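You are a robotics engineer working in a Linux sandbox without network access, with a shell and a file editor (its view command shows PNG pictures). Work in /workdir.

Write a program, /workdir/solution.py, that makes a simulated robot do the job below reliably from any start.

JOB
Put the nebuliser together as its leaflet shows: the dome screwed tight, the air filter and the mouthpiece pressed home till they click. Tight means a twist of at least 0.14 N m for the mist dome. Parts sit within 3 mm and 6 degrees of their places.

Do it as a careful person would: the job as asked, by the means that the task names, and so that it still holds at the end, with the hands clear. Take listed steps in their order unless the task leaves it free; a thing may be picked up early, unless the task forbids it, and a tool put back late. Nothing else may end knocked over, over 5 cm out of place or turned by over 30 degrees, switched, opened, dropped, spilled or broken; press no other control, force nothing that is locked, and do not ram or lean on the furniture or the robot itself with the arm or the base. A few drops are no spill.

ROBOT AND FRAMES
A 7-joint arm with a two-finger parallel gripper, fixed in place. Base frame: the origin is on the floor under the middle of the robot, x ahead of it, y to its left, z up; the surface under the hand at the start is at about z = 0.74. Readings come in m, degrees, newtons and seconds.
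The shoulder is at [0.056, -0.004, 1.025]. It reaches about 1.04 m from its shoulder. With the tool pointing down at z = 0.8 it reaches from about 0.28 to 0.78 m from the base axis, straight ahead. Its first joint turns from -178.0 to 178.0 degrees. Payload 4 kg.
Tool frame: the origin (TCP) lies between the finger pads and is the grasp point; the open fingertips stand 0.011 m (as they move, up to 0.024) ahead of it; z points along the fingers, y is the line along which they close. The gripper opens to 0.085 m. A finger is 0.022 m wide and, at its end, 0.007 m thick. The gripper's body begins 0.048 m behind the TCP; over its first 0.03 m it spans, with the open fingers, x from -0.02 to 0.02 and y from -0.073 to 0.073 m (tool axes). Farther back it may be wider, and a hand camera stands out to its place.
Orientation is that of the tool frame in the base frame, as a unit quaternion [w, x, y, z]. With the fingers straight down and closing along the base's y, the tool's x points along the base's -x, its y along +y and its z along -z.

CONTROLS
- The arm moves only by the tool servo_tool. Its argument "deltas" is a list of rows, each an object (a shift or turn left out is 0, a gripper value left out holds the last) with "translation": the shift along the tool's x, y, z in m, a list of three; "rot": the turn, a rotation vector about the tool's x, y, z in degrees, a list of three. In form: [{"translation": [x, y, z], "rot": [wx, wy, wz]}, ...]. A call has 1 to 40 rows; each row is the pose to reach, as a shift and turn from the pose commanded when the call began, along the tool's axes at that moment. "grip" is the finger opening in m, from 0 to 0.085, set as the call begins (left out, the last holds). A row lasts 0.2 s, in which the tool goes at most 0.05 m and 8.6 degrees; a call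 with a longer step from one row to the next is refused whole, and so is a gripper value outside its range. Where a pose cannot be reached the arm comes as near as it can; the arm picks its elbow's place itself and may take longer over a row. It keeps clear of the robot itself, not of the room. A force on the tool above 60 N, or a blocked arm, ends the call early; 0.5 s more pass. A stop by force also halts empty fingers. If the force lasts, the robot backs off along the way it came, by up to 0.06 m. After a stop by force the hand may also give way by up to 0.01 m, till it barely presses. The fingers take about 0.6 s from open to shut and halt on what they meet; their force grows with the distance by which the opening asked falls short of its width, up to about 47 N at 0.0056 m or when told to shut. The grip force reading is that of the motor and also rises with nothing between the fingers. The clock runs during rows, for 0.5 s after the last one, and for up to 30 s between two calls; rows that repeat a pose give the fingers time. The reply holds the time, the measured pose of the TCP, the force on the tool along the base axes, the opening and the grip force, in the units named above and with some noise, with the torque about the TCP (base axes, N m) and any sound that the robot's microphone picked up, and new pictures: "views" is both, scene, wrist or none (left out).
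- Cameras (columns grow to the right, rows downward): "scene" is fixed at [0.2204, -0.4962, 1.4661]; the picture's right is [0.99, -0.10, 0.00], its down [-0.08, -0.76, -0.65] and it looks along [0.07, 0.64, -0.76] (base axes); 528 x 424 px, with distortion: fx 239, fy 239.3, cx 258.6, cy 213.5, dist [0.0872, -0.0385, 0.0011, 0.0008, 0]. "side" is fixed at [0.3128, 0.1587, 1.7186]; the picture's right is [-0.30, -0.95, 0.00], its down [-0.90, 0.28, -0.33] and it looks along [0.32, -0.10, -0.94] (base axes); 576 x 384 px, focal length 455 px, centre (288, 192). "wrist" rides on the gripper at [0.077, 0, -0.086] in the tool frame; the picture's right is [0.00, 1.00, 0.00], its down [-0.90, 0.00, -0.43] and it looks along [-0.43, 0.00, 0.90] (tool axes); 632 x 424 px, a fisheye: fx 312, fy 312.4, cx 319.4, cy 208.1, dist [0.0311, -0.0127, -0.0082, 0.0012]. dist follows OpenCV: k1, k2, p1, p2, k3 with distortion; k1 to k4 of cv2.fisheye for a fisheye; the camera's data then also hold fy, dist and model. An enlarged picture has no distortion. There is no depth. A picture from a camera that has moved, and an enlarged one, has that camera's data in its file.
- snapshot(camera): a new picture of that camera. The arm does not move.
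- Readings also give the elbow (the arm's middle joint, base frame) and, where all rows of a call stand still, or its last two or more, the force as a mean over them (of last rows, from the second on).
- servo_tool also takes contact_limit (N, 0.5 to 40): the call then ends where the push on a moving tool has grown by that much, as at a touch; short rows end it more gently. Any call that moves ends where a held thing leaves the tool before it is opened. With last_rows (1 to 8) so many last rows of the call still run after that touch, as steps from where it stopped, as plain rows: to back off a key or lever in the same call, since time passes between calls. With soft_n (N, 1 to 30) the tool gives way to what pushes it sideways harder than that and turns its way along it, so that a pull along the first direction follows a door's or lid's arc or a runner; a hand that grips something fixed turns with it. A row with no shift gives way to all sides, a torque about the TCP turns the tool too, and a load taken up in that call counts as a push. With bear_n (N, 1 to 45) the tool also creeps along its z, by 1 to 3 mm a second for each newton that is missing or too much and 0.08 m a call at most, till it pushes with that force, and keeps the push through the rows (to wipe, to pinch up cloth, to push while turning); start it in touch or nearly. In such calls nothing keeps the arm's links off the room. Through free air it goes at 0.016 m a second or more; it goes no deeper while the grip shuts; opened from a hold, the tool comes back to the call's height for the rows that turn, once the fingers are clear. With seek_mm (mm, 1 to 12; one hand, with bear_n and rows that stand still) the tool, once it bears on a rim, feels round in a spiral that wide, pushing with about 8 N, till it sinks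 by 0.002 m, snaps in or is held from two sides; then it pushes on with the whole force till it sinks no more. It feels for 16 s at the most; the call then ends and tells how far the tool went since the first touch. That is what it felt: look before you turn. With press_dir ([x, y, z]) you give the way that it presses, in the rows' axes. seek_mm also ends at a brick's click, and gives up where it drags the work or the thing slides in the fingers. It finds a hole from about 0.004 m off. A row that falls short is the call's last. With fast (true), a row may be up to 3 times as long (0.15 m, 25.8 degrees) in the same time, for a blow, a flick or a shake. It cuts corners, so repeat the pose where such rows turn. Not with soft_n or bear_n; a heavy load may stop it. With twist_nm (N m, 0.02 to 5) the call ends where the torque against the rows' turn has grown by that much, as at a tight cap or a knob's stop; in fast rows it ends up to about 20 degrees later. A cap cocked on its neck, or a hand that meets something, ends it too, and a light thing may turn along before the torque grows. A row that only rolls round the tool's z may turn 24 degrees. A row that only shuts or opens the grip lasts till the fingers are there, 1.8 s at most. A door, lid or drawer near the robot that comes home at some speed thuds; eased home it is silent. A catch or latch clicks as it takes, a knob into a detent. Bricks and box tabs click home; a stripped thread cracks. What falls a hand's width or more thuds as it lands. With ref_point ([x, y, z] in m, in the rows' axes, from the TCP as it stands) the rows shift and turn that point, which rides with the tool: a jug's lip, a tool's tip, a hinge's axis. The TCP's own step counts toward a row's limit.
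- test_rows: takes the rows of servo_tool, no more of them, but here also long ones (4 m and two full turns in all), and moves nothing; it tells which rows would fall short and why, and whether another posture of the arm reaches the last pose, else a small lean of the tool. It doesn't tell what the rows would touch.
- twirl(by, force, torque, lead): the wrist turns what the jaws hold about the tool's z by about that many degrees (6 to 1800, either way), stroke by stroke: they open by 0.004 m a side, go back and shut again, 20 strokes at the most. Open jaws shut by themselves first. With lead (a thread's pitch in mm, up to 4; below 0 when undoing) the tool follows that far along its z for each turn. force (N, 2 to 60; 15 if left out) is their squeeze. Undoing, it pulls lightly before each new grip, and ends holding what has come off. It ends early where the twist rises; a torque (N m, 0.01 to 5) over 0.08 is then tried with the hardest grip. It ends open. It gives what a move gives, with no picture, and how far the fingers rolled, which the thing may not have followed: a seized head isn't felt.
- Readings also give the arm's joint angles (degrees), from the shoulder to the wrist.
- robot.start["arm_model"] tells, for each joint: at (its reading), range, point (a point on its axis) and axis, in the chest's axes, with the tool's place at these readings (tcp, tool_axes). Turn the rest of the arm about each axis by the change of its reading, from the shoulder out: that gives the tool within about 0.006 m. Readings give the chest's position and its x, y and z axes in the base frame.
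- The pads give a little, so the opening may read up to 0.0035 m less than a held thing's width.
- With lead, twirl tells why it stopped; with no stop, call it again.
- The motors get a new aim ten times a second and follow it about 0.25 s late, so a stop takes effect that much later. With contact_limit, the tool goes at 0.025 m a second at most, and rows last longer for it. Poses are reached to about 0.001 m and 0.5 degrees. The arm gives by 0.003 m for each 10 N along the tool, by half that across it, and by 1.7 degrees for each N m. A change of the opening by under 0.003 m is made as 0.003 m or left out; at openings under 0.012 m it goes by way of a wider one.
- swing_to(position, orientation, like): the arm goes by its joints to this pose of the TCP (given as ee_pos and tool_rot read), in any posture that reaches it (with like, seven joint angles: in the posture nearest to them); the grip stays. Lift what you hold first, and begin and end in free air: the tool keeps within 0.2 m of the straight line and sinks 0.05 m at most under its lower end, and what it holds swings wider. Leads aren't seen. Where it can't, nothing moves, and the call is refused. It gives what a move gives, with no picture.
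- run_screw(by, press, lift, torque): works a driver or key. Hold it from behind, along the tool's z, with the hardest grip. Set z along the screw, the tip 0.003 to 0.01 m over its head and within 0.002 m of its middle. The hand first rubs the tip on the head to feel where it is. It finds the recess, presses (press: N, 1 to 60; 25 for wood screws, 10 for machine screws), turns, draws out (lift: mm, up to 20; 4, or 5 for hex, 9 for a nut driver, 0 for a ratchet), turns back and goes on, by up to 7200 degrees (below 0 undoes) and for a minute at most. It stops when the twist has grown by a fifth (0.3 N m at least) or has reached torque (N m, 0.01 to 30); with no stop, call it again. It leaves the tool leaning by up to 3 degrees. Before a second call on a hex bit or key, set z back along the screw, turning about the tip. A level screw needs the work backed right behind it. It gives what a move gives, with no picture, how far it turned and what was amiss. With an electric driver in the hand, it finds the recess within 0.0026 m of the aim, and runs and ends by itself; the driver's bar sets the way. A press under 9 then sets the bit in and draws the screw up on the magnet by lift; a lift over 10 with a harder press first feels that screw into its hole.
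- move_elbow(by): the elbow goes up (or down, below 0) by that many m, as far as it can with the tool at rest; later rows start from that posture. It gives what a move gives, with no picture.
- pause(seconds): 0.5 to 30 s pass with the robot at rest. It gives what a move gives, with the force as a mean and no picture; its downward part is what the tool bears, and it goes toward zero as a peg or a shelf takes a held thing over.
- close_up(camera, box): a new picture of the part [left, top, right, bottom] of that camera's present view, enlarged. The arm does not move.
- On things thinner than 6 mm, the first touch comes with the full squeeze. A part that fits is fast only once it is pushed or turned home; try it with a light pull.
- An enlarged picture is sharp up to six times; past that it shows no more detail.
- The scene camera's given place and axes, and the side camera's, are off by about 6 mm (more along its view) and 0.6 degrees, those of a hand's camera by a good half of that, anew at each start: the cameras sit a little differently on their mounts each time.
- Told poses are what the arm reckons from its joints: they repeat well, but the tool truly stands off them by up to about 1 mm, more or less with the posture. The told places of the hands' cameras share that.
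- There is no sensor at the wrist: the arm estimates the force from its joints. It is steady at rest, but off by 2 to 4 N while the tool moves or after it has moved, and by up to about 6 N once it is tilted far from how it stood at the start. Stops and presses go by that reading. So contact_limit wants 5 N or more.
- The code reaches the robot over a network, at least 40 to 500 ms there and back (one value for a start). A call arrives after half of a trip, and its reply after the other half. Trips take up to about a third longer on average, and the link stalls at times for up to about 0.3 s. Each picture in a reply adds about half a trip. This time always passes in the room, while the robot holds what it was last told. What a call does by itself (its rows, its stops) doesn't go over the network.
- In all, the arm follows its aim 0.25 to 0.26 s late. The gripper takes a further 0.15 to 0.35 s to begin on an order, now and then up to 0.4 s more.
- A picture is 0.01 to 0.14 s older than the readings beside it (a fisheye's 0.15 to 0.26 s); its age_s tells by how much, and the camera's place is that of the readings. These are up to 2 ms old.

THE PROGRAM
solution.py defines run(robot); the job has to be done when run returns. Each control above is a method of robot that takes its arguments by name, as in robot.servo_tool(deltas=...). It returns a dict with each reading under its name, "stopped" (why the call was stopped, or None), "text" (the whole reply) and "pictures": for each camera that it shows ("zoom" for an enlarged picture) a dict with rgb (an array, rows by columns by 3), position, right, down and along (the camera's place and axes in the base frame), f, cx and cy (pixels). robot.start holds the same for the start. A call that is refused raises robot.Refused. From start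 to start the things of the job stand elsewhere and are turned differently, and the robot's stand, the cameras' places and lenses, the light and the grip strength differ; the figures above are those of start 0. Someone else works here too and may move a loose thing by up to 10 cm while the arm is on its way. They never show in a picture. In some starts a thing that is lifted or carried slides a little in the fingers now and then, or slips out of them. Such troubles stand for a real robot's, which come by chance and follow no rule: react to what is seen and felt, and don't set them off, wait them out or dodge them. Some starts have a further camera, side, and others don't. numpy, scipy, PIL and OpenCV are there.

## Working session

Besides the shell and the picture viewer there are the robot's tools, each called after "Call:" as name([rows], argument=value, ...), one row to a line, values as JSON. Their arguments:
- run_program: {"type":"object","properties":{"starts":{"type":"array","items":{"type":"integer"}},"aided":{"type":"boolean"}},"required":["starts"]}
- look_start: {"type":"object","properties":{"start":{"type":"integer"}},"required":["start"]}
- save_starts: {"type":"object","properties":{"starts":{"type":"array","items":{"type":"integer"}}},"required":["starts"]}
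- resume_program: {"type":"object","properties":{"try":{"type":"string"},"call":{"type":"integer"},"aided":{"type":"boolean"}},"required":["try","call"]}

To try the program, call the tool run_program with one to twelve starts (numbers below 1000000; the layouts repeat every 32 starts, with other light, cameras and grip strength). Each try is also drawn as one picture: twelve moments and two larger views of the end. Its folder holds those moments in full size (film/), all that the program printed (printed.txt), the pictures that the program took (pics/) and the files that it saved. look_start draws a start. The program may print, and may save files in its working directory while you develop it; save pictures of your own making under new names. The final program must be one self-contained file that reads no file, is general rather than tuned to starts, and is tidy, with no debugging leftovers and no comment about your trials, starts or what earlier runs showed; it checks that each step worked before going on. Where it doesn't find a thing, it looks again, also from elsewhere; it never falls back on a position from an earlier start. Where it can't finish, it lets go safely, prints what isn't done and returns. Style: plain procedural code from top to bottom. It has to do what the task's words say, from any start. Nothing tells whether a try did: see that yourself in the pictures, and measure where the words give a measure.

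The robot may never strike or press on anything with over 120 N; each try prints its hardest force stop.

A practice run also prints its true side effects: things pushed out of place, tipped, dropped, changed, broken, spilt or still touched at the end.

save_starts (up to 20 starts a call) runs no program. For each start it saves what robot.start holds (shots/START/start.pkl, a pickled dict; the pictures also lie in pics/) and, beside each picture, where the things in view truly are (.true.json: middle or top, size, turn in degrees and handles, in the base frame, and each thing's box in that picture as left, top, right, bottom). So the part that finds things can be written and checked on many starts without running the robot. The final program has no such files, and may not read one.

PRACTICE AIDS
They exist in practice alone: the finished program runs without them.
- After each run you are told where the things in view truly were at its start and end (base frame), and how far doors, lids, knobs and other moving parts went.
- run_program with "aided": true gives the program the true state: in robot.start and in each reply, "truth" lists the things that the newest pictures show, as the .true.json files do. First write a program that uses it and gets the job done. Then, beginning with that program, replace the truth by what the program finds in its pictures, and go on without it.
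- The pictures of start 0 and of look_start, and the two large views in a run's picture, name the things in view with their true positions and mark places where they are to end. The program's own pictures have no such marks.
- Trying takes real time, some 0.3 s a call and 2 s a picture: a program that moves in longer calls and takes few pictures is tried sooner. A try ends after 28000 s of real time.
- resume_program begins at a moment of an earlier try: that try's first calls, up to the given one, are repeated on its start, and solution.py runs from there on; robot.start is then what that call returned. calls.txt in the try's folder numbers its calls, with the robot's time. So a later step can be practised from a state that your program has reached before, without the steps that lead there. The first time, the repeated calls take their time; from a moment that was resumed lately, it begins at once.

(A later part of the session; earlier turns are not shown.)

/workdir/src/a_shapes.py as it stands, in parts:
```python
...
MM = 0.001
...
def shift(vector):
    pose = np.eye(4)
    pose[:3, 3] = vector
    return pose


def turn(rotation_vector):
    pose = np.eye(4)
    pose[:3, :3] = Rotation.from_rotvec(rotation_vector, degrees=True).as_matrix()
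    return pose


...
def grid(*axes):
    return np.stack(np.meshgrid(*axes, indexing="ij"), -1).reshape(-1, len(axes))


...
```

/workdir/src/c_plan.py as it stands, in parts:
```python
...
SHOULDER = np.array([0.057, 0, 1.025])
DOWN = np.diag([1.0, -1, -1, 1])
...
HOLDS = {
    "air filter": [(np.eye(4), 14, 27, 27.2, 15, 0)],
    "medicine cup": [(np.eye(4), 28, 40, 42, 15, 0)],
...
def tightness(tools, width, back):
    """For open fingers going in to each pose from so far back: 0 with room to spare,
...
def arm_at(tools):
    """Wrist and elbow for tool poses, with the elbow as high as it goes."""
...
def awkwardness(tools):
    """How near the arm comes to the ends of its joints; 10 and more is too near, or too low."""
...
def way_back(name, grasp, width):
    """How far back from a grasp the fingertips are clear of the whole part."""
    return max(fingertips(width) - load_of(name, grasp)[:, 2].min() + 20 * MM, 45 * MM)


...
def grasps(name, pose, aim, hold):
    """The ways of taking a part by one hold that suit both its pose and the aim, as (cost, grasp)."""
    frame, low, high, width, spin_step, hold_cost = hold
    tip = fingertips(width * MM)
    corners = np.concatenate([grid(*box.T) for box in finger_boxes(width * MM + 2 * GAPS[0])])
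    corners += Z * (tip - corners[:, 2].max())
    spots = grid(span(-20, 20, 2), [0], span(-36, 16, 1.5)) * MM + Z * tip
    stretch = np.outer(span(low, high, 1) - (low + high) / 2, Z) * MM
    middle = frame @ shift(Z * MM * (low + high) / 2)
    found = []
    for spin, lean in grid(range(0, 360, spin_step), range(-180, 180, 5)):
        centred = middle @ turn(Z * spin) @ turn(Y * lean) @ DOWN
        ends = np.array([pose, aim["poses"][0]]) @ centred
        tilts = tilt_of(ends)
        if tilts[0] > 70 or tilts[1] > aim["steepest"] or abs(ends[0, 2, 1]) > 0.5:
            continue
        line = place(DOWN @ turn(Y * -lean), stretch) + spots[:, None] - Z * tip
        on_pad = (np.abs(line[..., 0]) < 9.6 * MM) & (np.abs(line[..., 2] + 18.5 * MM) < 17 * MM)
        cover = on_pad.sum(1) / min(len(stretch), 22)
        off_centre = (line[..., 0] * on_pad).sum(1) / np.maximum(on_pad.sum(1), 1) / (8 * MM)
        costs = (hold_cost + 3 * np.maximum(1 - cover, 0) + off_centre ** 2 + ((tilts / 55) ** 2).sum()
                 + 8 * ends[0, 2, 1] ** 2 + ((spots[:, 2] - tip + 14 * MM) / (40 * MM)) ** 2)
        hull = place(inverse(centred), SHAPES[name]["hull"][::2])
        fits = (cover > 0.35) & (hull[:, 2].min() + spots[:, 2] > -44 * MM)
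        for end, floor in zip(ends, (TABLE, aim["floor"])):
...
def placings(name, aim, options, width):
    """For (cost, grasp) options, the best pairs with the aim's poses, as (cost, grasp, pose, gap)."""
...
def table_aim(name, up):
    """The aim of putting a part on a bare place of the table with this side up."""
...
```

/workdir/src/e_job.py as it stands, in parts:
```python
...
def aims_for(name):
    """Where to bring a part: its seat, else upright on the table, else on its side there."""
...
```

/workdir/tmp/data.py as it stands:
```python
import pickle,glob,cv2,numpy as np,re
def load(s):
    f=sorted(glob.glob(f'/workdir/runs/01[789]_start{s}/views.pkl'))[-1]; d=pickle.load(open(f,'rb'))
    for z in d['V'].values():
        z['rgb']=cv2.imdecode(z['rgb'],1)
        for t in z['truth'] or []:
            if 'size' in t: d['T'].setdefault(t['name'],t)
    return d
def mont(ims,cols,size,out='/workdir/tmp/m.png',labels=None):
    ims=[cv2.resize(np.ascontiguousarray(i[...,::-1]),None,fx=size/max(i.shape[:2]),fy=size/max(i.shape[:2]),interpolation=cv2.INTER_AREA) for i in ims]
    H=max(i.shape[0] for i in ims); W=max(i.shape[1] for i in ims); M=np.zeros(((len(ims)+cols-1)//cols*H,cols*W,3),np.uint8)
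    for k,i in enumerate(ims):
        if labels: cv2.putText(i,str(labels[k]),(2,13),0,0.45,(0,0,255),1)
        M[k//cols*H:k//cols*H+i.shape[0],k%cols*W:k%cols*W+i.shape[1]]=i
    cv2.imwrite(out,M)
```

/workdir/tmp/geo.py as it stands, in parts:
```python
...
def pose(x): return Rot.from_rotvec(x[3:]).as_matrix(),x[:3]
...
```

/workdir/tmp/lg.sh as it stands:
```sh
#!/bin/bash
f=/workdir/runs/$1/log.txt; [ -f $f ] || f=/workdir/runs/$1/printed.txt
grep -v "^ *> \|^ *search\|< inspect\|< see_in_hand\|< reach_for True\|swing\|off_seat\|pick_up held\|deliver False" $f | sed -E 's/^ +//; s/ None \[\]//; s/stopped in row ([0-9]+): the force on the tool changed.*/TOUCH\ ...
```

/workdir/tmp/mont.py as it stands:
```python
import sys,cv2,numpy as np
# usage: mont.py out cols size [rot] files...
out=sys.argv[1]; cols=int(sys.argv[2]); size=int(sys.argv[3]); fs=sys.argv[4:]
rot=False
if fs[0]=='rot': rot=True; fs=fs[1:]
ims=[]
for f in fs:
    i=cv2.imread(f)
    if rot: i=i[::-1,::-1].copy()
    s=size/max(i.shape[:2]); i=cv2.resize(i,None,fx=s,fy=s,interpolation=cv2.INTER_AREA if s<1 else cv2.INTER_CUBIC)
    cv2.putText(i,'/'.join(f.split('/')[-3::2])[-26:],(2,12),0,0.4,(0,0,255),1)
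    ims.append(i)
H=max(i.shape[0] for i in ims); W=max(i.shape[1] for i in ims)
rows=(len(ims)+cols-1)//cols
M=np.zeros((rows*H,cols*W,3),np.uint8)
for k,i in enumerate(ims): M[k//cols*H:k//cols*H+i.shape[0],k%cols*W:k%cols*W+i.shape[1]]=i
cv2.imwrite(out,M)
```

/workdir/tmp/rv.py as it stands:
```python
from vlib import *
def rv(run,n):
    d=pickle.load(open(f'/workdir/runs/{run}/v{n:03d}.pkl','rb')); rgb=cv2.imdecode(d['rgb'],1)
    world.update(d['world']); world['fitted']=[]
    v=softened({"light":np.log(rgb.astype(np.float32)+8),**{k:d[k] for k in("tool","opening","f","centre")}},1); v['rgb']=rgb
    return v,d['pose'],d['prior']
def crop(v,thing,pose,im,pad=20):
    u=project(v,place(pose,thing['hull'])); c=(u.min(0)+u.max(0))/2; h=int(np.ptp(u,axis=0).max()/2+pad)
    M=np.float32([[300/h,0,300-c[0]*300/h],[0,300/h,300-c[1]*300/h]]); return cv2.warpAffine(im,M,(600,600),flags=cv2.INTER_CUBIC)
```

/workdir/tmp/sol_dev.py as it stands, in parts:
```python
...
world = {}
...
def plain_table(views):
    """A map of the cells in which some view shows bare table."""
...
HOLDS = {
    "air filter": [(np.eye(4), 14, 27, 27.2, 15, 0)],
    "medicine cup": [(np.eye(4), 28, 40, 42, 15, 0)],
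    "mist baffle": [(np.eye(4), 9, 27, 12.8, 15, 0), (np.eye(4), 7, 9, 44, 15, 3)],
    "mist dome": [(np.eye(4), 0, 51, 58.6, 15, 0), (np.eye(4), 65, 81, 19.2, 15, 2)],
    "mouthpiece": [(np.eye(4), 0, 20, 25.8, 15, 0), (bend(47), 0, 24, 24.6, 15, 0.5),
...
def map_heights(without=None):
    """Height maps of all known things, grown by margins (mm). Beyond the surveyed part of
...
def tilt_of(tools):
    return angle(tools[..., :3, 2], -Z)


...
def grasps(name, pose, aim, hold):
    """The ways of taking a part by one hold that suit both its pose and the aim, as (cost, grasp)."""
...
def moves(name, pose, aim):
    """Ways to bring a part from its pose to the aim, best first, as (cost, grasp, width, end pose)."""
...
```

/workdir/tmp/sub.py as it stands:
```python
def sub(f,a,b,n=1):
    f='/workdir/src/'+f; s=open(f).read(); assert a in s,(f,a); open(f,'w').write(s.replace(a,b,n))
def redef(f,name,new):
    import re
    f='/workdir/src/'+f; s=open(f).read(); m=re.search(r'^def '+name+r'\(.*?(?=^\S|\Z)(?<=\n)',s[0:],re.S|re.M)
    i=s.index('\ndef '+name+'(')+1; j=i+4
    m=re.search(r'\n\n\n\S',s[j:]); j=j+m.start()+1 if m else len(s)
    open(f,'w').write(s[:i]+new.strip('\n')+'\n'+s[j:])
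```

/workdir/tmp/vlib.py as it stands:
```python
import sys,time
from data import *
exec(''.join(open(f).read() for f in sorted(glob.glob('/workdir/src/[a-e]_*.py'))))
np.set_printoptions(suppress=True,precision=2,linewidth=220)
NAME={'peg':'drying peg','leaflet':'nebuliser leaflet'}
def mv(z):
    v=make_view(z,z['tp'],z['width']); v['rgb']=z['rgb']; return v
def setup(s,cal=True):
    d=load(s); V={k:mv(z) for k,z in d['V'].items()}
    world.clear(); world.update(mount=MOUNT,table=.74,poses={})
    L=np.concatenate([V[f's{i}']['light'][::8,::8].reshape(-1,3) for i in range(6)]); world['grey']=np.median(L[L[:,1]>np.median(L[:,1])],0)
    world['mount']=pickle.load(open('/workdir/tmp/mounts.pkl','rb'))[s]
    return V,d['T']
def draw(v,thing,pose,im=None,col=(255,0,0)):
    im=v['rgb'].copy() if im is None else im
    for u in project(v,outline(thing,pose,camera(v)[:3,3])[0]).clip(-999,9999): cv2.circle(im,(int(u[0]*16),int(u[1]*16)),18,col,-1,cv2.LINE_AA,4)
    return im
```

```bash
cd /workdir/tmp; export OMP_NUM_THREADS=1; cat > t19.py <<'E'
from rv import *
V,T=setup(10); plain=plain_table([V[f's{i}'] for i in range(6)])
v,p,_=rv('025_start10',41); world['plain']=plain
name='air filter'
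print({k:(x[:3,3]*1000).round() for k,x in world['poses'].items()})
map_heights(name)
for n,aim in enumerate(aims_for(name)):
    M=moves(name,p,aim)
    print(n,len(aim['poses']),np.unique(aim['poses'][:,:2,3].round(1),axis=0).tolist(),len(grasps(name,p,aim,HOLDS[name][0])),len(M))
    for c,g,w,e in M[:3]: print('   ',c,tilt_of(p@g),tilt_of(e@g),(p@g)[:3,2],(e@g)[:3,2],e[:3,3])
E
python t19.py; grep -n "choose_move" -A14 ../runs/025_start10/printed.txt | tail -22 | cut -c1-200
```

```text
{'leaflet': array([774., -69., 740.]), 'nebuliser': array([584., -30., 740.]), 'peg': array([ 515., -280.,  740.]), 'medicine cup': array([547., 125., 740.]), 'mist baffle': array([688., 122., 740.]), 'mist dome': array([ 639., -247.,  770.]), 'mouthpiece': array([ 463., -316.,  756.]), 'air filter': array([542., 170., 768.])}
0 24 [[0.6, -0.0]] 0 0
1 192 [[0.5, -0.4], [0.5, -0.2], [0.5, 0.3], [0.6, -0.4], [0.6, 0.2], [0.6, 0.3], [0.7, -0.2], [0.7, 0.2]] 0 0
2 192 [[0.5, -0.4], [0.5, -0.2], [0.5, 0.2], [0.5, 0.3], [0.6, -0.4], [0.6, -0.3], [0.6, 0.2], [0.6, 0.3], [0.7, -0.2], [0.7, -0.1], [0.7, 0.2]] 26 0
3 192 [[0.5, -0.4], [0.5, -0.2], [0.5, 0.2], [0.5, 0.3], [0.6, -0.4], [0.6, -0.3], [0.6, 0.2], [0.6, 0.3], [0.7, -0.2], [0.7, -0.1], [0.7, 0.2]] 8 0
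213-    > reach_for air filter
214-      ! 256 servo_tool [0.48, 0.3241, 0.8061] F [2.0, 1.1, 0.6] w 0.0432 q [65, 54, 20, 78, 16, 62, 61] None []
215-      reach_for agree 0.91 pic 35 <[508.8 278.2 754. ] z[-0.52, 0.85, -0.02] x[-0.01, 0.01, 1.0]>
216-      ! 259 servo_tool [0.4941, 0.303, 0.7682] F [1.3, 1.4, 1.5] w 0.0432 q [62, 57, 20, 82, 15, 54, 63] None []
217-    < reach_for True 0s
218-    ! 262 servo_tool [0.4943, 0.3034, 0.7837] F [0.8, 0.4, -1.4] w 0.0268 q [62, 55, 20, 82, 15, 56, 63] None []
219-  < pick_up held 0s
220-  > deliver
221-    > choose_end air filter
222-    < choose_end (<[500. 290. 740.] z[0.0, -0.0, 1.0] x[0.5, -0.87, -0.0]>,0.0080,False) 0s
223-    > see_in_hand air filter
224-    < see_in_hand <[12.3  0.1 43.4] z[-0.71, 0.0, -0.7] x[-0.7, -0.0, 0.71]> 0s
225-    hand agree 0.79 pic 36 moved [-6.7 -0.1  9.4] [ 0.  14.4  0. ]
--
248:  > choose_move air filter
249:  < choose_move None 0s
250-< fit_part False 115s
251-> swing_home
252-  ! 302 servo_tool [0.557, 0.1747, 1.0932] F [0.8, 1.9, -0.6] w 0.0432 q [20, 45, 4, 32, -3, 117, -1] None ['out of reach, approached as far as the arm can: row 7 (row 7: joint 6 at its end (1 is 
253-  ! 303 swing_to [0.4297, 0.0003, 1.0797] F [1.8, 1.4, -0.4] w 0.0432 q [0, -6, 0, 109, 0, 57, 0] None []
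254-< swing_home None 0s
255-Not done: air filter, medicine cup, mist baffle, mist dome, mouthpiece
```

```bash
cd /workdir/tmp; export OMP_NUM_THREADS=1; python - <<'E'
from sub import *
sub('c_plan.py','''"air filter": [(np.eye(4), 14, 27, 27.2, 15, 0)],''','''"air filter": [(np.eye(4), 14, 27, 27.2, 15, 0), (np.eye(4), 0, 14, 19.6, 15, 2)],''')
E
python t19.py | tail -12; cat > t20.py <<'E'
from vlib import *
s=18;name='medicine cup'
V,T=setup(s); world['poses']=pickle.load(open(f'poses{s}.pkl','rb')); world['plain']=plain_table([V[f's{i}'] for i in range(6)]); world['fitted']=[]
print({k:(x[:3,3]*1000).round() for k,x in world['poses'].items()}); print(T)
map_heights(name); pose=world['poses'][name]
aim=table_aim(name,Z); hold=HOLDS[name][0]
o=grasps(name,pose,aim,hold); tools=pose@np.array([g for _,g in o]); back=max(way_back(name,g,.042) for _,g in o)
a1=awkwardness(tools); a2=awkwardness(tools@shift(-Z*back)); print(len(o),back,(a1<10).sum(),(a1+a2<10).sum())
for i in np.argsort(a1)[:10]: print(round(a1[i],1),round(a2[i],1),tilt_of(tools[i]).round(),tools[i][:3,2],np.linalg.norm(arm_at(tools[i])[0]-SHOULDER).round(3),tightness(tools[i][None],.042,back))
E
python t20.py; ls ../shots/18/pics
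```

```text
{'leaflet': array([774., -69., 740.]), 'nebuliser': array([584., -30., 740.]), 'peg': array([ 515., -280.,  740.]), 'medicine cup': array([547., 125., 740.]), 'mist baffle': array([688., 122., 740.]), 'mist dome': array([ 639., -247.,  770.]), 'mouthpiece': array([ 463., -316.,  756.]), 'air filter': array([542., 170., 768.])}
0 24 [[0.6, -0.0]] 0 0
1 192 [[0.5, -0.4], [0.5, -0.2], [0.5, 0.3], [0.6, -0.4], [0.6, 0.2], [0.6, 0.3], [0.7, -0.2], [0.7, 0.2]] 0 0
2 192 [[0.5, -0.4], [0.5, -0.2], [0.5, 0.2], [0.5, 0.3], [0.6, -0.4], [0.6, -0.3], [0.6, 0.2], [0.6, 0.3], [0.7, -0.2], [0.7, -0.1], [0.7, 0.2]] 26 0
3 192 [[0.5, -0.4], [0.5, -0.2], [0.5, 0.2], [0.5, 0.3], [0.6, -0.4], [0.6, -0.3], [0.6, 0.2], [0.6, 0.3], [0.7, -0.2], [0.7, -0.1], [0.7, 0.2]] 8 0
{'leaflet': array([876., -43., 740.]), 'nebuliser': array([667.,   7., 740.]), 'peg': array([ 613., -178.,  740.]), 'air filter': array([773., 144., 740.]), 'medicine cup': array([919., 321., 740.]), 'mist baffle': array([685., 302., 740.]), 'mist dome': array([615., 224., 770.]), 'mouthpiece': array([ 607., -235.,  756.])}
{'nebuliser': {'name': 'nebuliser', 'centre': [0.669, 0.006, 0.781], 'size': [0.19, 0.13, 0.082], 'yaw': -15.0, 'tilt': 0, 'foot_top_z': [0.74, 0.822]}, 'medicine cup': {'name': 'medicine cup', 'centre': [0.921, 0.32, 0.76], 'size': [0.05, 0.05, 0.04], 'yaw': 98.0, 'tilt': 0, 'foot_top_z': [0.74, 0.78]}, 'mist baffle': {'name': 'mist baffle', 'centre': [0.687, 0.301, 0.754], 'size': [0.044, 0.044, 0.028], 'yaw': -142.0, 'tilt': 0, 'foot_top_z': [0.74, 0.768]}, 'air filter': {'name': 'air filter', 'centre': [0.774, 0.144, 0.754], 'size': [0.027, 0.027, 0.028], 'yaw': 174.0, 'tilt': 0, 'foot_top_z': [0.74, 0.768]}, 'mist dome': {'name': 'mist dome', 'centre': [0.623, 0.183, 0.769], 'size': [0.059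, 0.059, 0.082], 'yaw': -81.0, 'tilt': 90, 'foot_top_z': [0.739, 0.799]}, 'mouthpiece': {'name': 'mouthpiece', 'centre': [0.581, -0.225, 0.752], 'size': [0.026, 0.042, 0.061], 'yaw': 35.0, 'tilt': 95, 'foot_top_z': [0.735, 0.77]}, 'drying peg': {'name': 'drying peg', 'centre': [0.615, -0.18, 0.752], 'size': [0.07, 0.07, 0.024], 'yaw': -90.0, 'tilt': 0, 'foot_top_z': [0.74, 0.764]}, 'nebuliser leaflet': {'name': 'nebuliser leaflet', 'centre': [0.973, -0.055, 0.873], 'size': [0.42, 0.193, 0.265], 'yaw': -95.0, 'tilt': 0, 'foot_top_z': [0.74, 1.005]}, 'yellow plug': {'name': 'yellow plug', 'centre': [0.748, 0.491, 0.746], 'size': [0.012, 0.012, 0.052], 'yaw': -90.0, 'tilt': 90, 'foot_top_z': [0.74, 0.752]}, 'blue plug': {'name': 'blue plug', 'centre': [0.853, 0.399, 0.746], 'size': [0.012, 0.012, 0.052], 'yaw': -90.0, 'tilt': 90, 'foot_top_z': [0.74, 0.752]}}
1200 0.045 0 0
11.8 11.3 30.0 [ 0.48  0.13 -0.87] 0.76 [0]
11.8 11.4 30.0 [ 0.43  0.25 -0.87] 0.762 [0]
12.1 11.6 30.0 [ 0.5   0.   -0.87] 0.771 [0]
12.2 11.8 30.0 [ 0.35  0.35 -0.87] 0.777 [0]
12.5 12.1 25.0 [ 0.41  0.11 -0.91] 0.786 [0]
12.6 12.1 25.0 [ 0.37  0.21 -0.91] 0.788 [0]
12.7 12.2 25.0 [ 0.41  0.11 -0.91] 0.791 [0]
12.7 12.2 25.0 [ 0.37  0.21 -0.91] 0.792 [0]
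12.7 12.3 25.0 [ 0.42  0.   -0.91] 0.794 [0]
12.9 12.4 25.0 [ 0.42  0.   -0.91] 0.798 [0]
000_scene.json
000_scene.png
000_scene.true.json
000_side.json
000_side.png
000_side.true.json
000_wrist.json
000_wrist.png
000_wrist.true.json
```

```bash
cd /workdir/tmp; export OMP_NUM_THREADS=1; python - <<'E'
from sub import *
sub('c_plan.py','''    found = []
    for spin, lean in grid(range(0, 360, spin_step), range(-180, 180, 5)):
        centred = middle @ turn(Z * spin) @ turn(Y * lean) @ DOWN
        ends = np.array([pose, aim["poses"][0]]) @ centred
        tilts = tilt_of(ends)
        if tilts[0] > 70 or tilts[1] > aim["steepest"] or abs(ends[0, 2, 1]) > 0.5:
            continue
''','''    found = []
    for spin, lean in grid(range(0, 360, spin_step), range(-180, 180, 5)):
        centred = middle @ turn(Z * spin) @ turn(Y * lean) @ DOWN
        ends = np.array([pose, aim["poses"][0]]) @ centred
        tilts = tilt_of(ends)
        if tilts[0] > 70 or tilts[1] > aim["steepest"] or abs(ends[0, 2, 1]) > 0.5 or awkwardness(ends[0]) > 10:
            continue
''')
E
python t20.py | tail -11; cat >> t19.py <<'E'
aim=table_aim(name,X)
for hold in HOLDS[name]:
    o=grasps(name,p,aim,hold); print('hold',hold[3],len(o))
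    if not o: continue
    w=hold[3]*MM; tools=p@np.array([g for _,g in o]); back=max(way_back(name,g,w) for _,g in o)
    a1=awkwardness(tools); a2=awkwardness(tools@shift(-Z*back)); tt=tightness(tools,w,back)
    for i in range(min(len(o),30)): print(round(o[i][0],1),round(a1[i],1),round(a2[i],1),tilt_of(tools[i]).round(),tools[i][:3,2],tools[i][:3,3],tt[i], len(placings(name,aim,[o[i]],w)))
E
python t19.py | tail -62
```

```text
99 0.05084194971855166 99 90
0.6 0.4 60.0 [ 0.61  0.61 -0.5 ] 0.679 [2]
0.6 0.4 50.0 [ 0.77  0.   -0.64] 0.694 [0]
0.6 0.5 65.0 [ 0.64  0.64 -0.42] 0.671 [2]
0.6 0.4 50.0 [ 0.77  0.   -0.64] 0.695 [0]
0.6 0.4 50.0 [ 0.77  0.   -0.64] 0.695 [0]
0.7 0.5 55.0 [ 0.58  0.58 -0.57] 0.69 [0]
0.7 0.5 65.0 [ 0.64  0.64 -0.42] 0.675 [2]
0.7 0.4 50.0 [ 0.77  0.   -0.64] 0.698 [0]
0.7 0.5 55.0 [ 0.58  0.58 -0.57] 0.693 [0]
0.7 0.4 50.0 [ 0.54  0.54 -0.64] 0.703 [0]
{'leaflet': array([774., -69., 740.]), 'nebuliser': array([584., -30., 740.]), 'peg': array([ 515., -280.,  740.]), 'medicine cup': array([547., 125., 740.]), 'mist baffle': array([688., 122., 740.]), 'mist dome': array([ 639., -247.,  770.]), 'mouthpiece': array([ 463., -316.,  756.]), 'air filter': array([542., 170., 768.])}
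0 24 [[0.6, -0.0]] 0 0
1 192 [[0.5, -0.4], [0.5, -0.2], [0.5, 0.3], [0.6, -0.4], [0.6, 0.2], [0.6, 0.3], [0.7, -0.2], [0.7, 0.2]] 0 0
2 192 [[0.5, -0.4], [0.5, -0.2], [0.5, 0.2], [0.5, 0.3], [0.6, -0.4], [0.6, -0.3], [0.6, 0.2], [0.6, 0.3], [0.7, -0.2], [0.7, -0.1], [0.7, 0.2]] 2 0
3 192 [[0.5, -0.4], [0.5, -0.2], [0.5, 0.2], [0.5, 0.3], [0.6, -0.4], [0.6, -0.3], [0.6, 0.2], [0.6, 0.3], [0.7, -0.2], [0.7, -0.1], [0.7, 0.2]] 0 0
hold 27.2 2
3.5 1.8 1.2 25.0 [ 0.43 -0.01 -0.9 ] [0.53 0.17 0.77] 2 0
3.5 1.3 1.0 25.0 [ 0.43 -0.01 -0.9 ] [0.53 0.17 0.77] 2 7
hold 19.6 14
5.3 0.9 0.6 20.0 [ 0.34 -0.01 -0.94] [0.53 0.17 0.78] 2 0
5.3 1.2 1.0 20.0 [ 0.34 -0.01 -0.94] [0.53 0.17 0.78] 2 0
5.4 1.2 1.0 20.0 [ 0.34 -0.01 -0.94] [0.53 0.17 0.78] 2 4
5.6 1.5 1.0 25.0 [ 0.43 -0.01 -0.9 ] [0.53 0.17 0.78] 2 0
5.6 1.1 1.0 25.0 [ 0.43 -0.01 -0.9 ] [0.53 0.17 0.78] 2 6
5.7 0.9 0.6 20.0 [ 0.34 -0.01 -0.94] [0.53 0.17 0.78] 2 0
5.8 1.1 0.9 25.0 [ 0.43 -0.01 -0.9 ] [0.53 0.17 0.78] 2 6
6.1 1.2 1.0 20.0 [ 0.34 -0.01 -0.94] [0.53 0.17 0.78] 2 5
6.1 1.6 1.0 25.0 [ 0.43 -0.01 -0.9 ] [0.53 0.17 0.78] 2 0
6.5 1.2 1.0 25.0 [ 0.43 -0.01 -0.9 ] [0.53 0.17 0.78] 2 9
6.5 1.1 0.8 30.0 [ 0.48 -0.14 -0.86] [0.53 0.17 0.78] 2 0
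6.5 0.4 0.3 30.0 [ 0.48 -0.14 -0.86] [0.53 0.17 0.78] 2 14
6.5 0.8 0.5 25.0 [ 0.41 -0.12 -0.91] [0.53 0.17 0.78] 2 0
6.5 0.5 0.4 25.0 [ 0.41 -0.12 -0.91] [0.53 0.17 0.78] 2 10
```

```bash
cd /workdir; python - <<'E'
import pickle
d=pickle.load(open('shots/0/start.pkl','rb')); m=d['arm_model']
print(m if not isinstance(m,dict) else {k:v for k,v in m.items()})
E
grep -h "joint 7" runs/025_*/printed.txt | grep -v "! test" | cut -c1-260 | head -20; grep -h "! test" runs/025_*/printed.txt | sed -E 's/.*\(row [0-9]+: ([^(;]*).*/\1/' | sort | uniq -c | sort -rn | head; grep -n "screw_dome" -A16 runs/025_start1/printed.txt | head -50 | cut -c1-220
```

```text
{'at': [-43.74, 32.71, -82.73, 79.23, 32.61, 95.1, 145.61], 'range': [[-175.0, 175.0], [-126.0, 126.0], [-175.0, 175.0], [2.0, 145.0], [-175.0, 175.0], [-117.0, 117.0], [-175.0, 175.0]], 'point': [[0.06, 0.0, -0.1284], [0.0563, -0.0039, 0.0], [0.134, -0.0871, 0.177], [0.2129, -0.1614, 0.3575], [0.381, -0.04, 0.3796], [0.468, 0.0197, 0.3892], [0.4681, 0.0198, 0.2217]], 'axis': [[0.0, 0.0, 1.0], [0.6913, 0.7225, 0.0], [-0.3904, 0.3736, -0.8414], [-0.5156, 0.6684, 0.536], [-0.8222, -0.562, -0.09], [-0.5642, 0.8256, -0.0009], [-0.0014, 0.0001, 1.0]], 'slides': [False, False, False, False, False, False, False], 'tcp': [0.4683, 0.0198, 0.0797], 'tool_axes': [[-1.0, 0.0007, -0.0014], [0.0007, 1.0, -0.0001], [0.0014, -0.0001, -1.0]]}
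      ! 400 servo_tool [0.697, -0.0776, 0.9406] F [1.7, -0.8, 1.9] w 0.0711 q [22, 76, 112, 58, 93, -107, -175] None ['out of reach, approached as far as the arm can: row 11 (row 11: joint 7 at its end (1 is at the shoulder); short by 0.01 m and 5.0 degrees)']
      ! 402 servo_tool [0.6971, -0.0773, 0.9409] F [1.6, -0.8, 1.9] w 0.0711 q [22, 76, 112, 58, 93, -107, -175] None ['out of reach, approached as far as the arm can: row 1 (row 1: joint 7 at its end (1 is at the shoulder); short by 0.007 m and 4.0 degrees)']
      ! 404 servo_tool [0.6957, -0.0773, 0.9592] F [1.0, 1.7, 2.7] w 0.0711 q [21, 77, 118, 57, 88, -111, -175] None ['out of reach, approached as far as the arm can: row 1 (row 1: joint 7 at its end (1 is at the shoulder); short by 0.01 m and 1.0 degrees)']
      ! 246 servo_tool [0.6461, -0.072, 0.9387] F [2.1, -0.2, 0.9] w 0.0712 q [22, 74, 107, 66, 97, -111, -175] None ['out of reach, approached as far as the arm can: row 12 (row 12: joint 7 at its end (1 is at the shoulder); short by 0.006 m and 3.0 degrees)'
     24 joint 5, 7 at its end 
     13 joint 7 at its end 
      2 joint 6, 7 at its end 
210:  > screw_dome
211-    > off_seat mist dome
212-    < off_seat (0.0003,0.0067,0.3497) 0s
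213-    > reach_for mist dome
214-      ! 246 servo_tool [0.6461, -0.072, 0.9387] F [2.1, -0.2, 0.9] w 0.0712 q [22, 74, 107, 66, 97, -111, -175] None ['out of reach, approached as far as the arm can: row 12 (row 12: joint 7 at its end (1 is at the s
215-      ! 247 move_elbow [0.6461, -0.0719, 0.9386] F [2.2, -0.3, 0.9] w 0.0712 q [22, 74, 107, 67, 97, -111, -175] None []
216-      ! 248 servo_tool [0.6449, -0.0721, 0.9389] F [1.5, -0.3, 0.5] w 0.0716 q [21, 78, 115, 67, 89, -117, -175] None ['out of reach, approached as far as the arm can: row 1 (row 1: joint 6, 7 at its end (1 is at the
217-    < reach_for False 0s
218:  < screw_dome False 0s
219-  > inspect mist dome
220-    > swing_home
221-      ! 250 servo_tool [0.6438, -0.0729, 0.9581] F [1.8, 0.3, 1.0] w 0.0712 q [21, 75, 114, 65, 92, -118, -175] None ['out of reach, approached as far as the arm can: row 1 (row 1: joint 6, 7 at its end (1 is at the 
222-      ! 251 swing_to [0.4298, 0.0002, 1.0798] F [2.8, -0.4, -0.3] w 0.0712 q [4, -6, 4, 109, 0, 56, 0] None []
223-    < swing_home None 0s
224-    search 0.14
225-  < inspect True 2s
226-  seen mist dome 0.86 pic 40 <[650.5 -69.3 817.4] z[-0.01, -0.0, 1.0] x[-0.01, -1.0, -0.0]> mid [650.1 -69.4 858.4]
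227-  > off_seat mist dome
228-  < off_seat (0.0000,0.0064,0.5444) 0s
229:  > screw_dome
230-    > off_seat mist dome
231-    < off_seat (0.0000,0.0064,0.5444) 0s
232-    > reach_for mist dome
233-      reach_for agree 0.72 pic 41 <[650.  -69.8 817.6] z[-0.0, 0.0, 1.0] x[-0.01, -1.0, 0.0]>
234-      ! 264 servo_tool [0.6499, -0.0693, 0.8687] F [1.2, 0.6, 0.7] w 0.0712 q [11, 50, 37, 69, -30, 70, -19] None []
235-      ! 265 servo_tool [0.6503, -0.0697, 0.8576] F [2.2, -0.1, 1.1] w 0.0712 q [11, 51, 37, 69, -30, 69, -19] None []
236-    < reach_for True 0s
237-    ! 266 twirl [0.6502, -0.0704, 0.8542] F [3.0, 1.0, 0.3] w 0.0712 q [0, 49, 15, 69, -12, 64, -25] the twist at the wrist rose to the torque asked for []
238-twists 0.05 [0.26, 0.23, 0.29, 0.27]
239-    > inspect nebuliser
240-      search 0.99
241-    < inspect True 2s
242-    seen nebuliser 0.99 pic 43 <[ 645.5 -109.8  739.9] z[-0.0, -0.0, 1.0] x[-0.01, -1.0, -0.0]> mid [ 645.5 -109.8  780.9]
243:  < screw_dome True 3s
244-  > inspect mist dome
245-    search 0.87
246-  < inspect True 3s
247-  seen mist dome 0.87 pic 45 <[650.6 -69.6 810.9] z[0.0, -0.0, 1.0] x[1.0, -0.0, -0.0]> mid [650.6 -69.6 851.9]
248-  > off_seat mist dome
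249-  < off_seat (0.0000,-0.0001,0.0002) 0s
250-< fit_part True 29s
251-> fit_part mouthpiece
252-  > inspect mouthpiece
253-    search 0.81
254-  < inspect True 8s
255-  seen mouthpiece 0.81 pic 47 <[ 731.1 -104.5  755.7] z[0.2, -0.97, -0.1] x[-0.13, 0.08, -0.99]> mid [ 728.8 -137.6  753.4]
256-  > off_seat mouthpiece
257-  < off_seat (0.1105,-0.1546,95.9746) 0s
258-  > choose_move mouthpiece
259-  < choose_move (<[-11.4  -1.3  31.8] z[1.0, 0.09, 0.01] x[-0.09, 0.98, 0.16]>,0.0675,0.0040) 2s
```

```bash
cd /workdir; grep -H "^ *seen " runs/025_*/printed.txt | sed -E 's|runs/025_start([0-9]+)/printed.txt: *seen (.*) ([01]\.[0-9]+) pic ([0-9]+).*|\3 \2 s\1 p\4|' | sort -n | awk '$1<0.74' | tr '\n' ';'; echo; grep -H "reach_for agree" runs/025_*/printed.txt | sed -E 's|runs/025_start([0-9]+)/printed.txt: *reach_for agree ([01]\.[0-9]+) pic ([0-9]+).*|\2 s\1 p\3|' | sort -n | awk '$1<0.68' | tr '\n' ';'
```

```text
0.00 air filter s0 p9;0.00 mist dome s7 p43;0.00 mouthpiece s0 p77;0.00 mouthpiece s0 p81;0.00 mouthpiece s11 p59;0.00 mouthpiece s11 p61;0.00 mouthpiece s11 p63;0.00 mouthpiece s6 p47;0.00 mouthpiece s7 p78;0.00 mouthpiece s7 p80;0.00 mouthpiece s7 p86;0.00 mouthpiece s9 p51;0.00 mouthpiece s9 p53;0.00 mouthpiece s9 p61;0.00 mouthpiece s9 p63;0.01 mist dome s4 p40;0.02 air filter s10 p28;0.02 air filter s10 p39;0.02 medicine cup s3 p13;0.02 medicine cup s6 p10;0.03 mist dome s4 p54;0.03 mouthpiece s7 p88;0.03 mouthpiece s9 p49;0.04 air filter s0 p25;0.04 mouthpiece s9 p55;0.05 mouthpiece s11 p51;0.06 mouthpiece s0 p79;0.06 mouthpiece s7 p82;0.06 mouthpiece s7 p90;0.06 mouthpiece s9 p59;0.06 mouthpiece s9 p65;0.07 mouthpiece s7 p76;0.08 mouthpiece s11 p57;0.08 mouthpiece s9 p47;0.11 mouthpiece s7 p74;0.13 mouthpiece s7 p84;0.15 mouthpiece s11 p55;0.29 mouthpiece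 s11 p49;0.48 mouthpiece s0 p92;0.49 mouthpiece s11 p53;0.50 medicine cup s12 p14;0.51 mouthpiece s0 p83;0.67 mist dome s4 p42;0.68 mist dome s5 p37;0.72 mist dome s3 p27;0.72 mist dome s4 p36;0.72 mist dome s8 p71;0.73 mist dome s1 p2;0.73 mist dome s7 p40;
0.02 s4 p52;0.02 s7 p41;0.03 s3 p11;0.59 s0 p64;0.59 s12 p27;0.59 s6 p33;0.60 s8 p68;0.61 s4 p57;0.61 s4 p61;0.63 s8 p80;0.64 s0 p58;0.67 s3 p36;
```

```bash
cd /workdir; export OMP_NUM_THREADS=1; r=runs/025_start; python tmp/mont.py tmp/m.png 4 400 ${r}0/d082*.jpg ${r}0/d083*.jpg ${r}0/d091*.jpg ${r}0/d092*.jpg ${r}11/d052*.jpg ${r}11/d053*.jpg ${r}12/d013*.jpg ${r}12/d014*.jpg ${r}11/d048*.jpg ${r}11/d049*.jpg ${r}9/d046*.jpg ${r}9/d047*.jpg; tmp/lg.sh 025_start12 | sed -n 10,32p
```

```text
! 57 pause [0.6415,-0.1913,0.8387] F [-1.0,0.1,-1.9] w 0.0265
! 65 [0.6422,-0.1925,0.8342] F [-8.9,3.5,29.3] w 0.0269 None ['heard: snap']
< press_home True
< deliver True
seen air filter 0.89 pic 8 <[ 642.9 -192.5  796.8] z[-0.03,0,1.0] x[0.63,-0.78,0.02]>
< fit_part True
seen medicine cup 0.96 pic 10 <[744.5 176.7 740.1] z[0,0,1.0] x[1.0,0,0]>
< choose_move (<[-3.3 -0.9 53.3] z[0.17,0.04,-0.98] x[0.95,0.25,0.17]>,0.0420,0.0080)
reach_for agree 0.99 pic 11 <[744.5 176.7 739.9] z[0,0,1.0] x[1.0,0,0]>
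< choose_end (<[ 652.2 -292.2  796. ] z[0,0,1.0] x[0.81,-0.59,0]>,0.0080,True)
hand agree 0.81 pic 12 moved [-0.2 -0.   1.7] [-0.2 -1.2 -0. ]
! 98 [0.6476,-0.2898,0.85] F [-0.3,-1.8,-1.4] w 0.0394 stopped in row 16: the held thing left the tool; the commanded pose is []
seen medicine cup 0.50 pic 14 <[ 651.9 -293.5  795.5] z[-0.01,0.05,1.0] x[0.8,-0.6,0.04]>
< fit_part True
seen mist baffle 0.93 pic 16 <[484.8 233.5 739.8] z[0,0,1.0] x[1.0,0,0]>
< choose_move (<[-3.1  0.8 36.4] z[0.17,-0.04,-0.98] x[0.95,-0.25,0.17]>,0.0128,0.0080)
reach_for agree 0.96 pic 17 <[484.7 233.5 740. ] z[0,0,1.0] x[1.0,0,0]>
< choose_end (<[ 652.2 -292.   829. ] z[0,0,1.0] x[0.99,-0.11,0]>,0.0080,True)
hand agree 0.88 pic 18 moved [0.4 0.1 0.2] [0.2 0.3 0. ]
! 131 [0.6494,-0.2899,0.8654] F [-1.7,-1.9,-0.9] w 0.0129 TOUCH14
seen mist baffle 0.80 pic 20 <[ 652.5 -291.3  829.5] z[-0.01,0.01,1.0] x[0.99,-0.11,0.01]>
< fit_part True
seen mist dome 0.77 pic 22 <[657.4 -46.6 769.2] z[-1.0,-0.09,0] x[0,0,1.0]>
```

View /workdir/tmp/m.png

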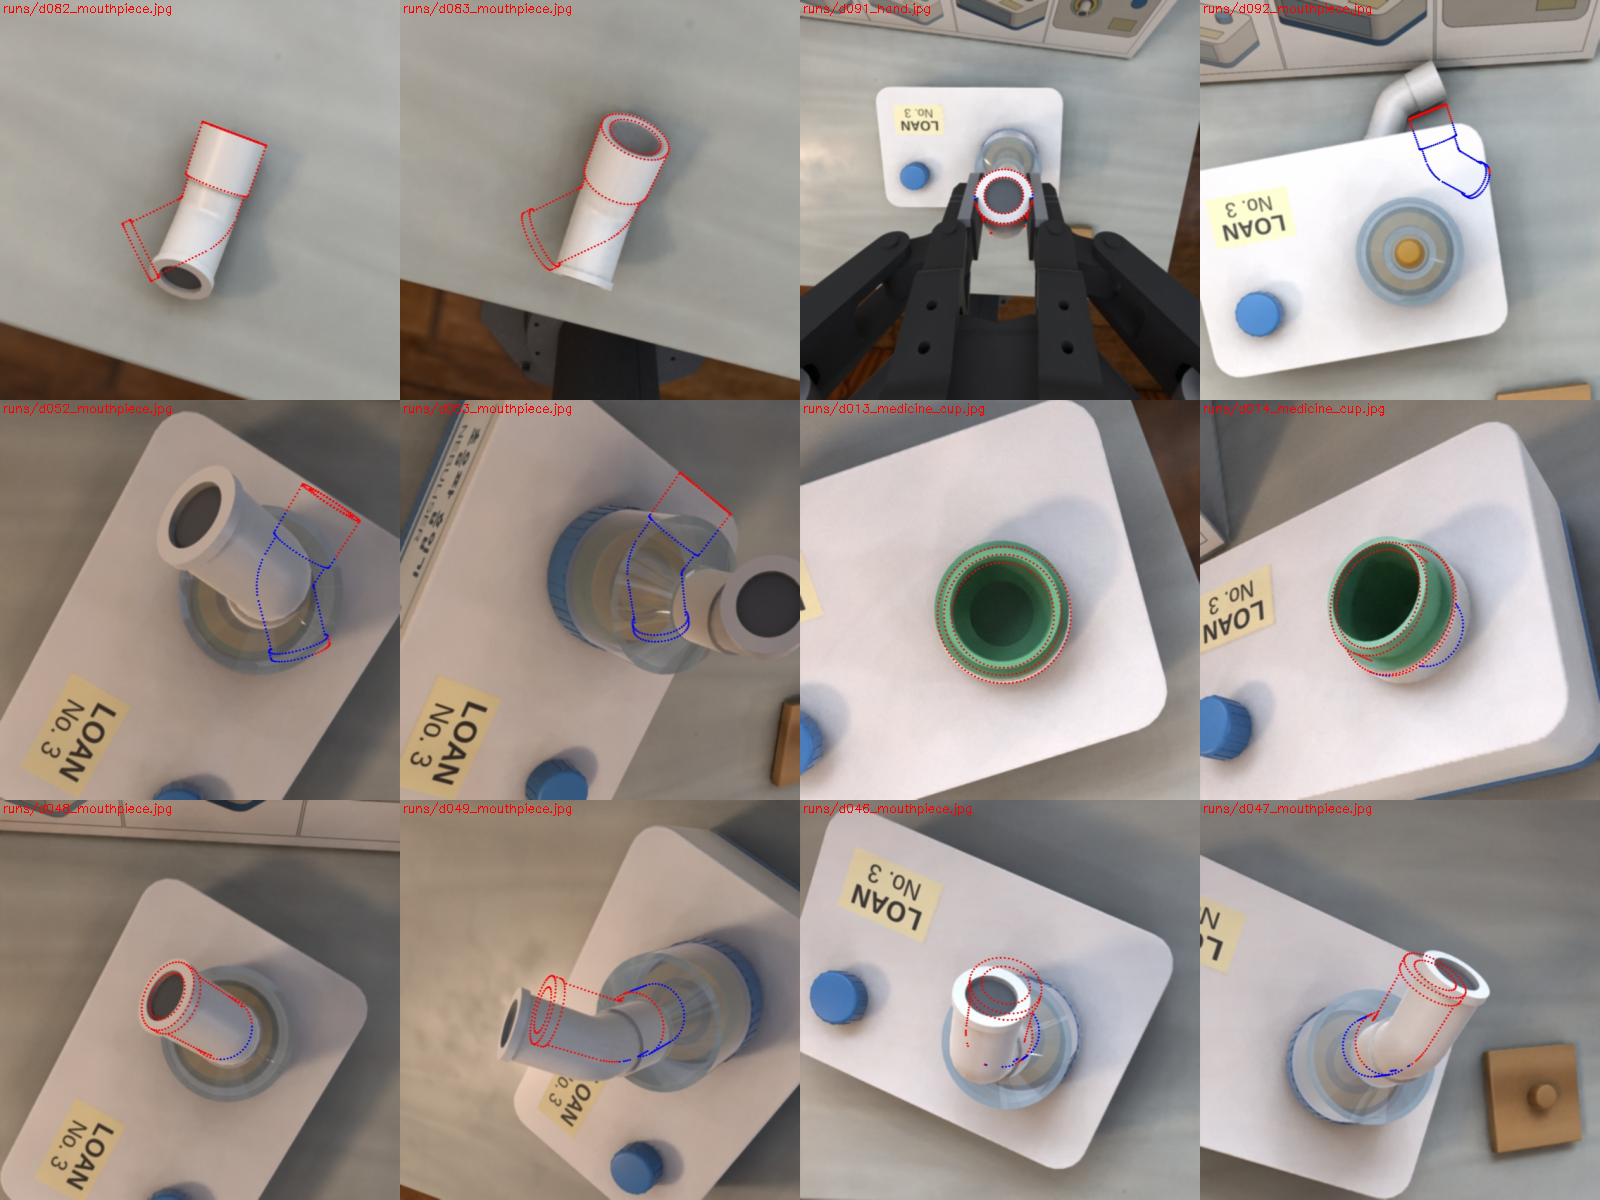

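```bash
cd /workdir; tmp/lg.sh 025_start7 | sed -n 3,62p | grep -v move_elbow
```

```text
seen nebuliser 0.88 pic 2 <[563.7 -93.9 739.7] z[0,0,1.0] x[0.09,1.0,0]>
seen air filter 0.87 pic 4 <[ 457.1 -195.6  740. ] z[0,0,1.0] x[1.0,0,0]>
< choose_move (<[ 0.   0.  40.2] z[0,0,-1.0] x[1.0,0,0]>,0.0272,0.0080)
reach_for agree 0.91 pic 5 <[ 456.8 -196.4  740. ] z[0,0,1.0] x[1.0,0,0]>
< choose_end (<[542.9 -33.8 795.7] z[0,0,1.0] x[0.98,0.17,0]>,0.0080,True)
hand agree 0.76 pic 6 moved [-2.2 -0.1  2.9] [-0.1 -2.1 -0. ]
! 55 [0.544,-0.0341,0.8497] F [1.2,-0.4,2.0] w 0.0269 TOUCH7
! 56 [0.5442,-0.0342,0.8498] F [1.3,-0.5,-0.1] w 0.0269 TOUCH5
< choose_end (<[543.1 -34.6 796. ] z[0,0,1.0] x[0.98,0.17,0]>,0.0080,True)
hand agree 0.75 pic 7 moved [-0.  -0.   0.2] [-0.1  0.6 -0. ]
! 62 [0.5442,-0.0346,0.85] F [0.6,-0.8,0.5] w 0.0269 TOUCH10
! 63 [0.5443,-0.0345,0.85] F [0,-1.3,0.7] w 0.0269 TOUCH5
< choose_end (<[543.1 -34.8 796. ] z[0,0,1.0] x[0.98,0.17,0]>,0.0080,True)
hand agree 0.79 pic 8 moved [ 0.2 -0.  -0.5] [-0.  -0.1 -0. ]
! 69 [0.5443,-0.0346,0.85] F [0.1,-0.6,0.6] w 0.0269 TOUCH9
! 70 [0.5426,-0.0348,0.8489] F [-1.9,-0.7,1.9] w 0.0269 TOUCH4
< choose_end (<[543.2 -34.3 796. ] z[0,0,1.0] x[0.98,0.17,0]>,0.0080,True)
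hand agree 0.76 pic 9 moved [-0.1 -0.   0.3] [0.  0.1 0. ]
! 76 [0.5429,-0.0354,0.8488] F [0.2,-0.6,0.3] w 0.0269 TOUCH9
! 77 [0.5435,-0.0354,0.8499] F [0.6,-1.0,-0.3] w 0.0269 TOUCH5
< choose_end (<[543.2 -34.6 796. ] z[0,0,1.0] x[0.98,0.17,0]>,0.0080,True)
hand agree 0.76 pic 10 moved [ 0.1 -0.   1.9] [0.  0.1 0. ]
! 83 [0.5435,-0.0354,0.8516] F [-0.3,0.1,0.5] w 0.0262 TOUCH8
! 84 [0.5441,-0.0349,0.8519] F [0.2,-0.9,-0.7] w 0.0262 TOUCH5
< choose_end (<[510.  90. 740.] z[0,0,1.0] x[0.71,0.71,0]>,0.0080,False)
hand agree 0.87 pic 11 moved [ 0.2  0.1 -0.3] [0.1 0.8 0. ]
seen air filter 0.80 pic 13 <[511.4  92.7 740. ] z[0,0,1.0] x[1.0,0,0]>
< choose_move (<[ 0.   0.  40.2] z[0,0,-1.0] x[1.0,0,0]>,0.0272,0.0080)
reach_for agree 0.90 pic 14 <[511.7  92.6 740. ] z[0,0,1.0] x[1.0,0,0]>
< choose_end (<[542.9 -34.8 796. ] z[0,0,1.0] x[0.98,0.17,0]>,0.0080,True)
hand agree 0.74 pic 15 moved [-1.5 -0.1  6.1] [-0.  -1.8  0. ]
< choose_end (<[542.9 -34.8 796. ] z[0,0,1.0] x[0.98,0.17,0]>,0.0080,True)
hand agree 0.78 pic 16 moved [-0.4 -0.1  0.6] [-0.   0.4 -0. ]
! 117 [0.5443,-0.035,0.8537] F [0.6,0.5,1.0] w 0.0262 TOUCH9
! 118 [0.5442,-0.0351,0.8538] F [0.7,-1.0,1.0] w 0.0262 TOUCH4
< choose_end (<[543.  -34.5 796. ] z[0,0,1.0] x[0.98,0.17,0]>,0.0080,True)
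hand agree 0.77 pic 17 moved [-0.2 -0.   0.3] [0.  0.1 0. ]
! 124 [0.5442,-0.0347,0.8538] F [0.8,-0.6,0.9] w 0.0262 TOUCH8
! 125 [0.5442,-0.0348,0.8538] F [0.4,-0.1,0] w 0.0262 TOUCH5
< choose_end (<[543.  -34.6 796. ] z[0,0,1.0] x[0.98,0.17,0]>,0.0080,True)
hand agree 0.76 pic 18 moved [-0.1 -0.   0.1] [ 0.   2.1 -0. ]
! 131 [0.546,-0.0345,0.8542] F [-0.1,-0.8,1.8] w 0.0262 TOUCH8
! 132 [0.5457,-0.0345,0.8541] F [0.2,-0.9,-0.5] w 0.0262 TOUCH6
< choose_end (<[543.2 -34.7 796. ] z[0,0,1.0] x[0.98,0.17,0]>,0.0080,True)
hand agree 0.75 pic 19 moved [ 0.  -0.1 -0.7] [ 0.   0.5 -0. ]
! 138 [0.5458,-0.0349,0.8542] F [0,-0.4,1.0] w 0.0262 TOUCH8
! 139 [0.546,-0.0347,0.8543] F [-0.6,-0.2,0.4] w 0.0262 TOUCH5
< choose_end (<[590. 190. 740.] z[0,0,1.0] x[0.5,0.87,0]>,0.0080,False)
hand agree 0.82 pic 20 moved [0.7 0.1 2.2] [ 0.   0.7 -0. ]
seen air filter 0.79 pic 22 <[590.4 191.  740. ] z[0,0,1.0] x[1.0,0,0]>
< choose_move (<[ 0.   0.  40.2] z[0,0,-1.0] x[1.0,0,0]>,0.0272,0.0080)
reach_for agree 0.92 pic 23 <[590.5 191.1 740. ] z[0,0,1.0] x[1.0,0,0]>
< choose_end (<[543.3 -34.6 796. ] z[0,0,1.0] x[0.98,0.17,0]>,0.0080,True)
hand agree 0.79 pic 24 moved [-1.3 -0.1  1.5] [-0.  -2.4 -0. ]
! 169 [0.5421,-0.0352,0.838] F [-1.1,-0.7,0.4] w 0.0269 TOUCH16
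! 170 pause [0.5421,-0.0352,0.838] F [-0.6,-0.7,-0.1] w 0.0269
! 173 [0.542,-0.0353,0.8366] F [-5.3,-0.5,16.2] w 0.0269 None ['heard: snap']
< press_home True
< deliver True
seen air filter 0.82 pic 26 <[543.7 -33.6 796.5] z[-0.04,-0.04,1.0] x[0.98,0.17,0.05]>
```

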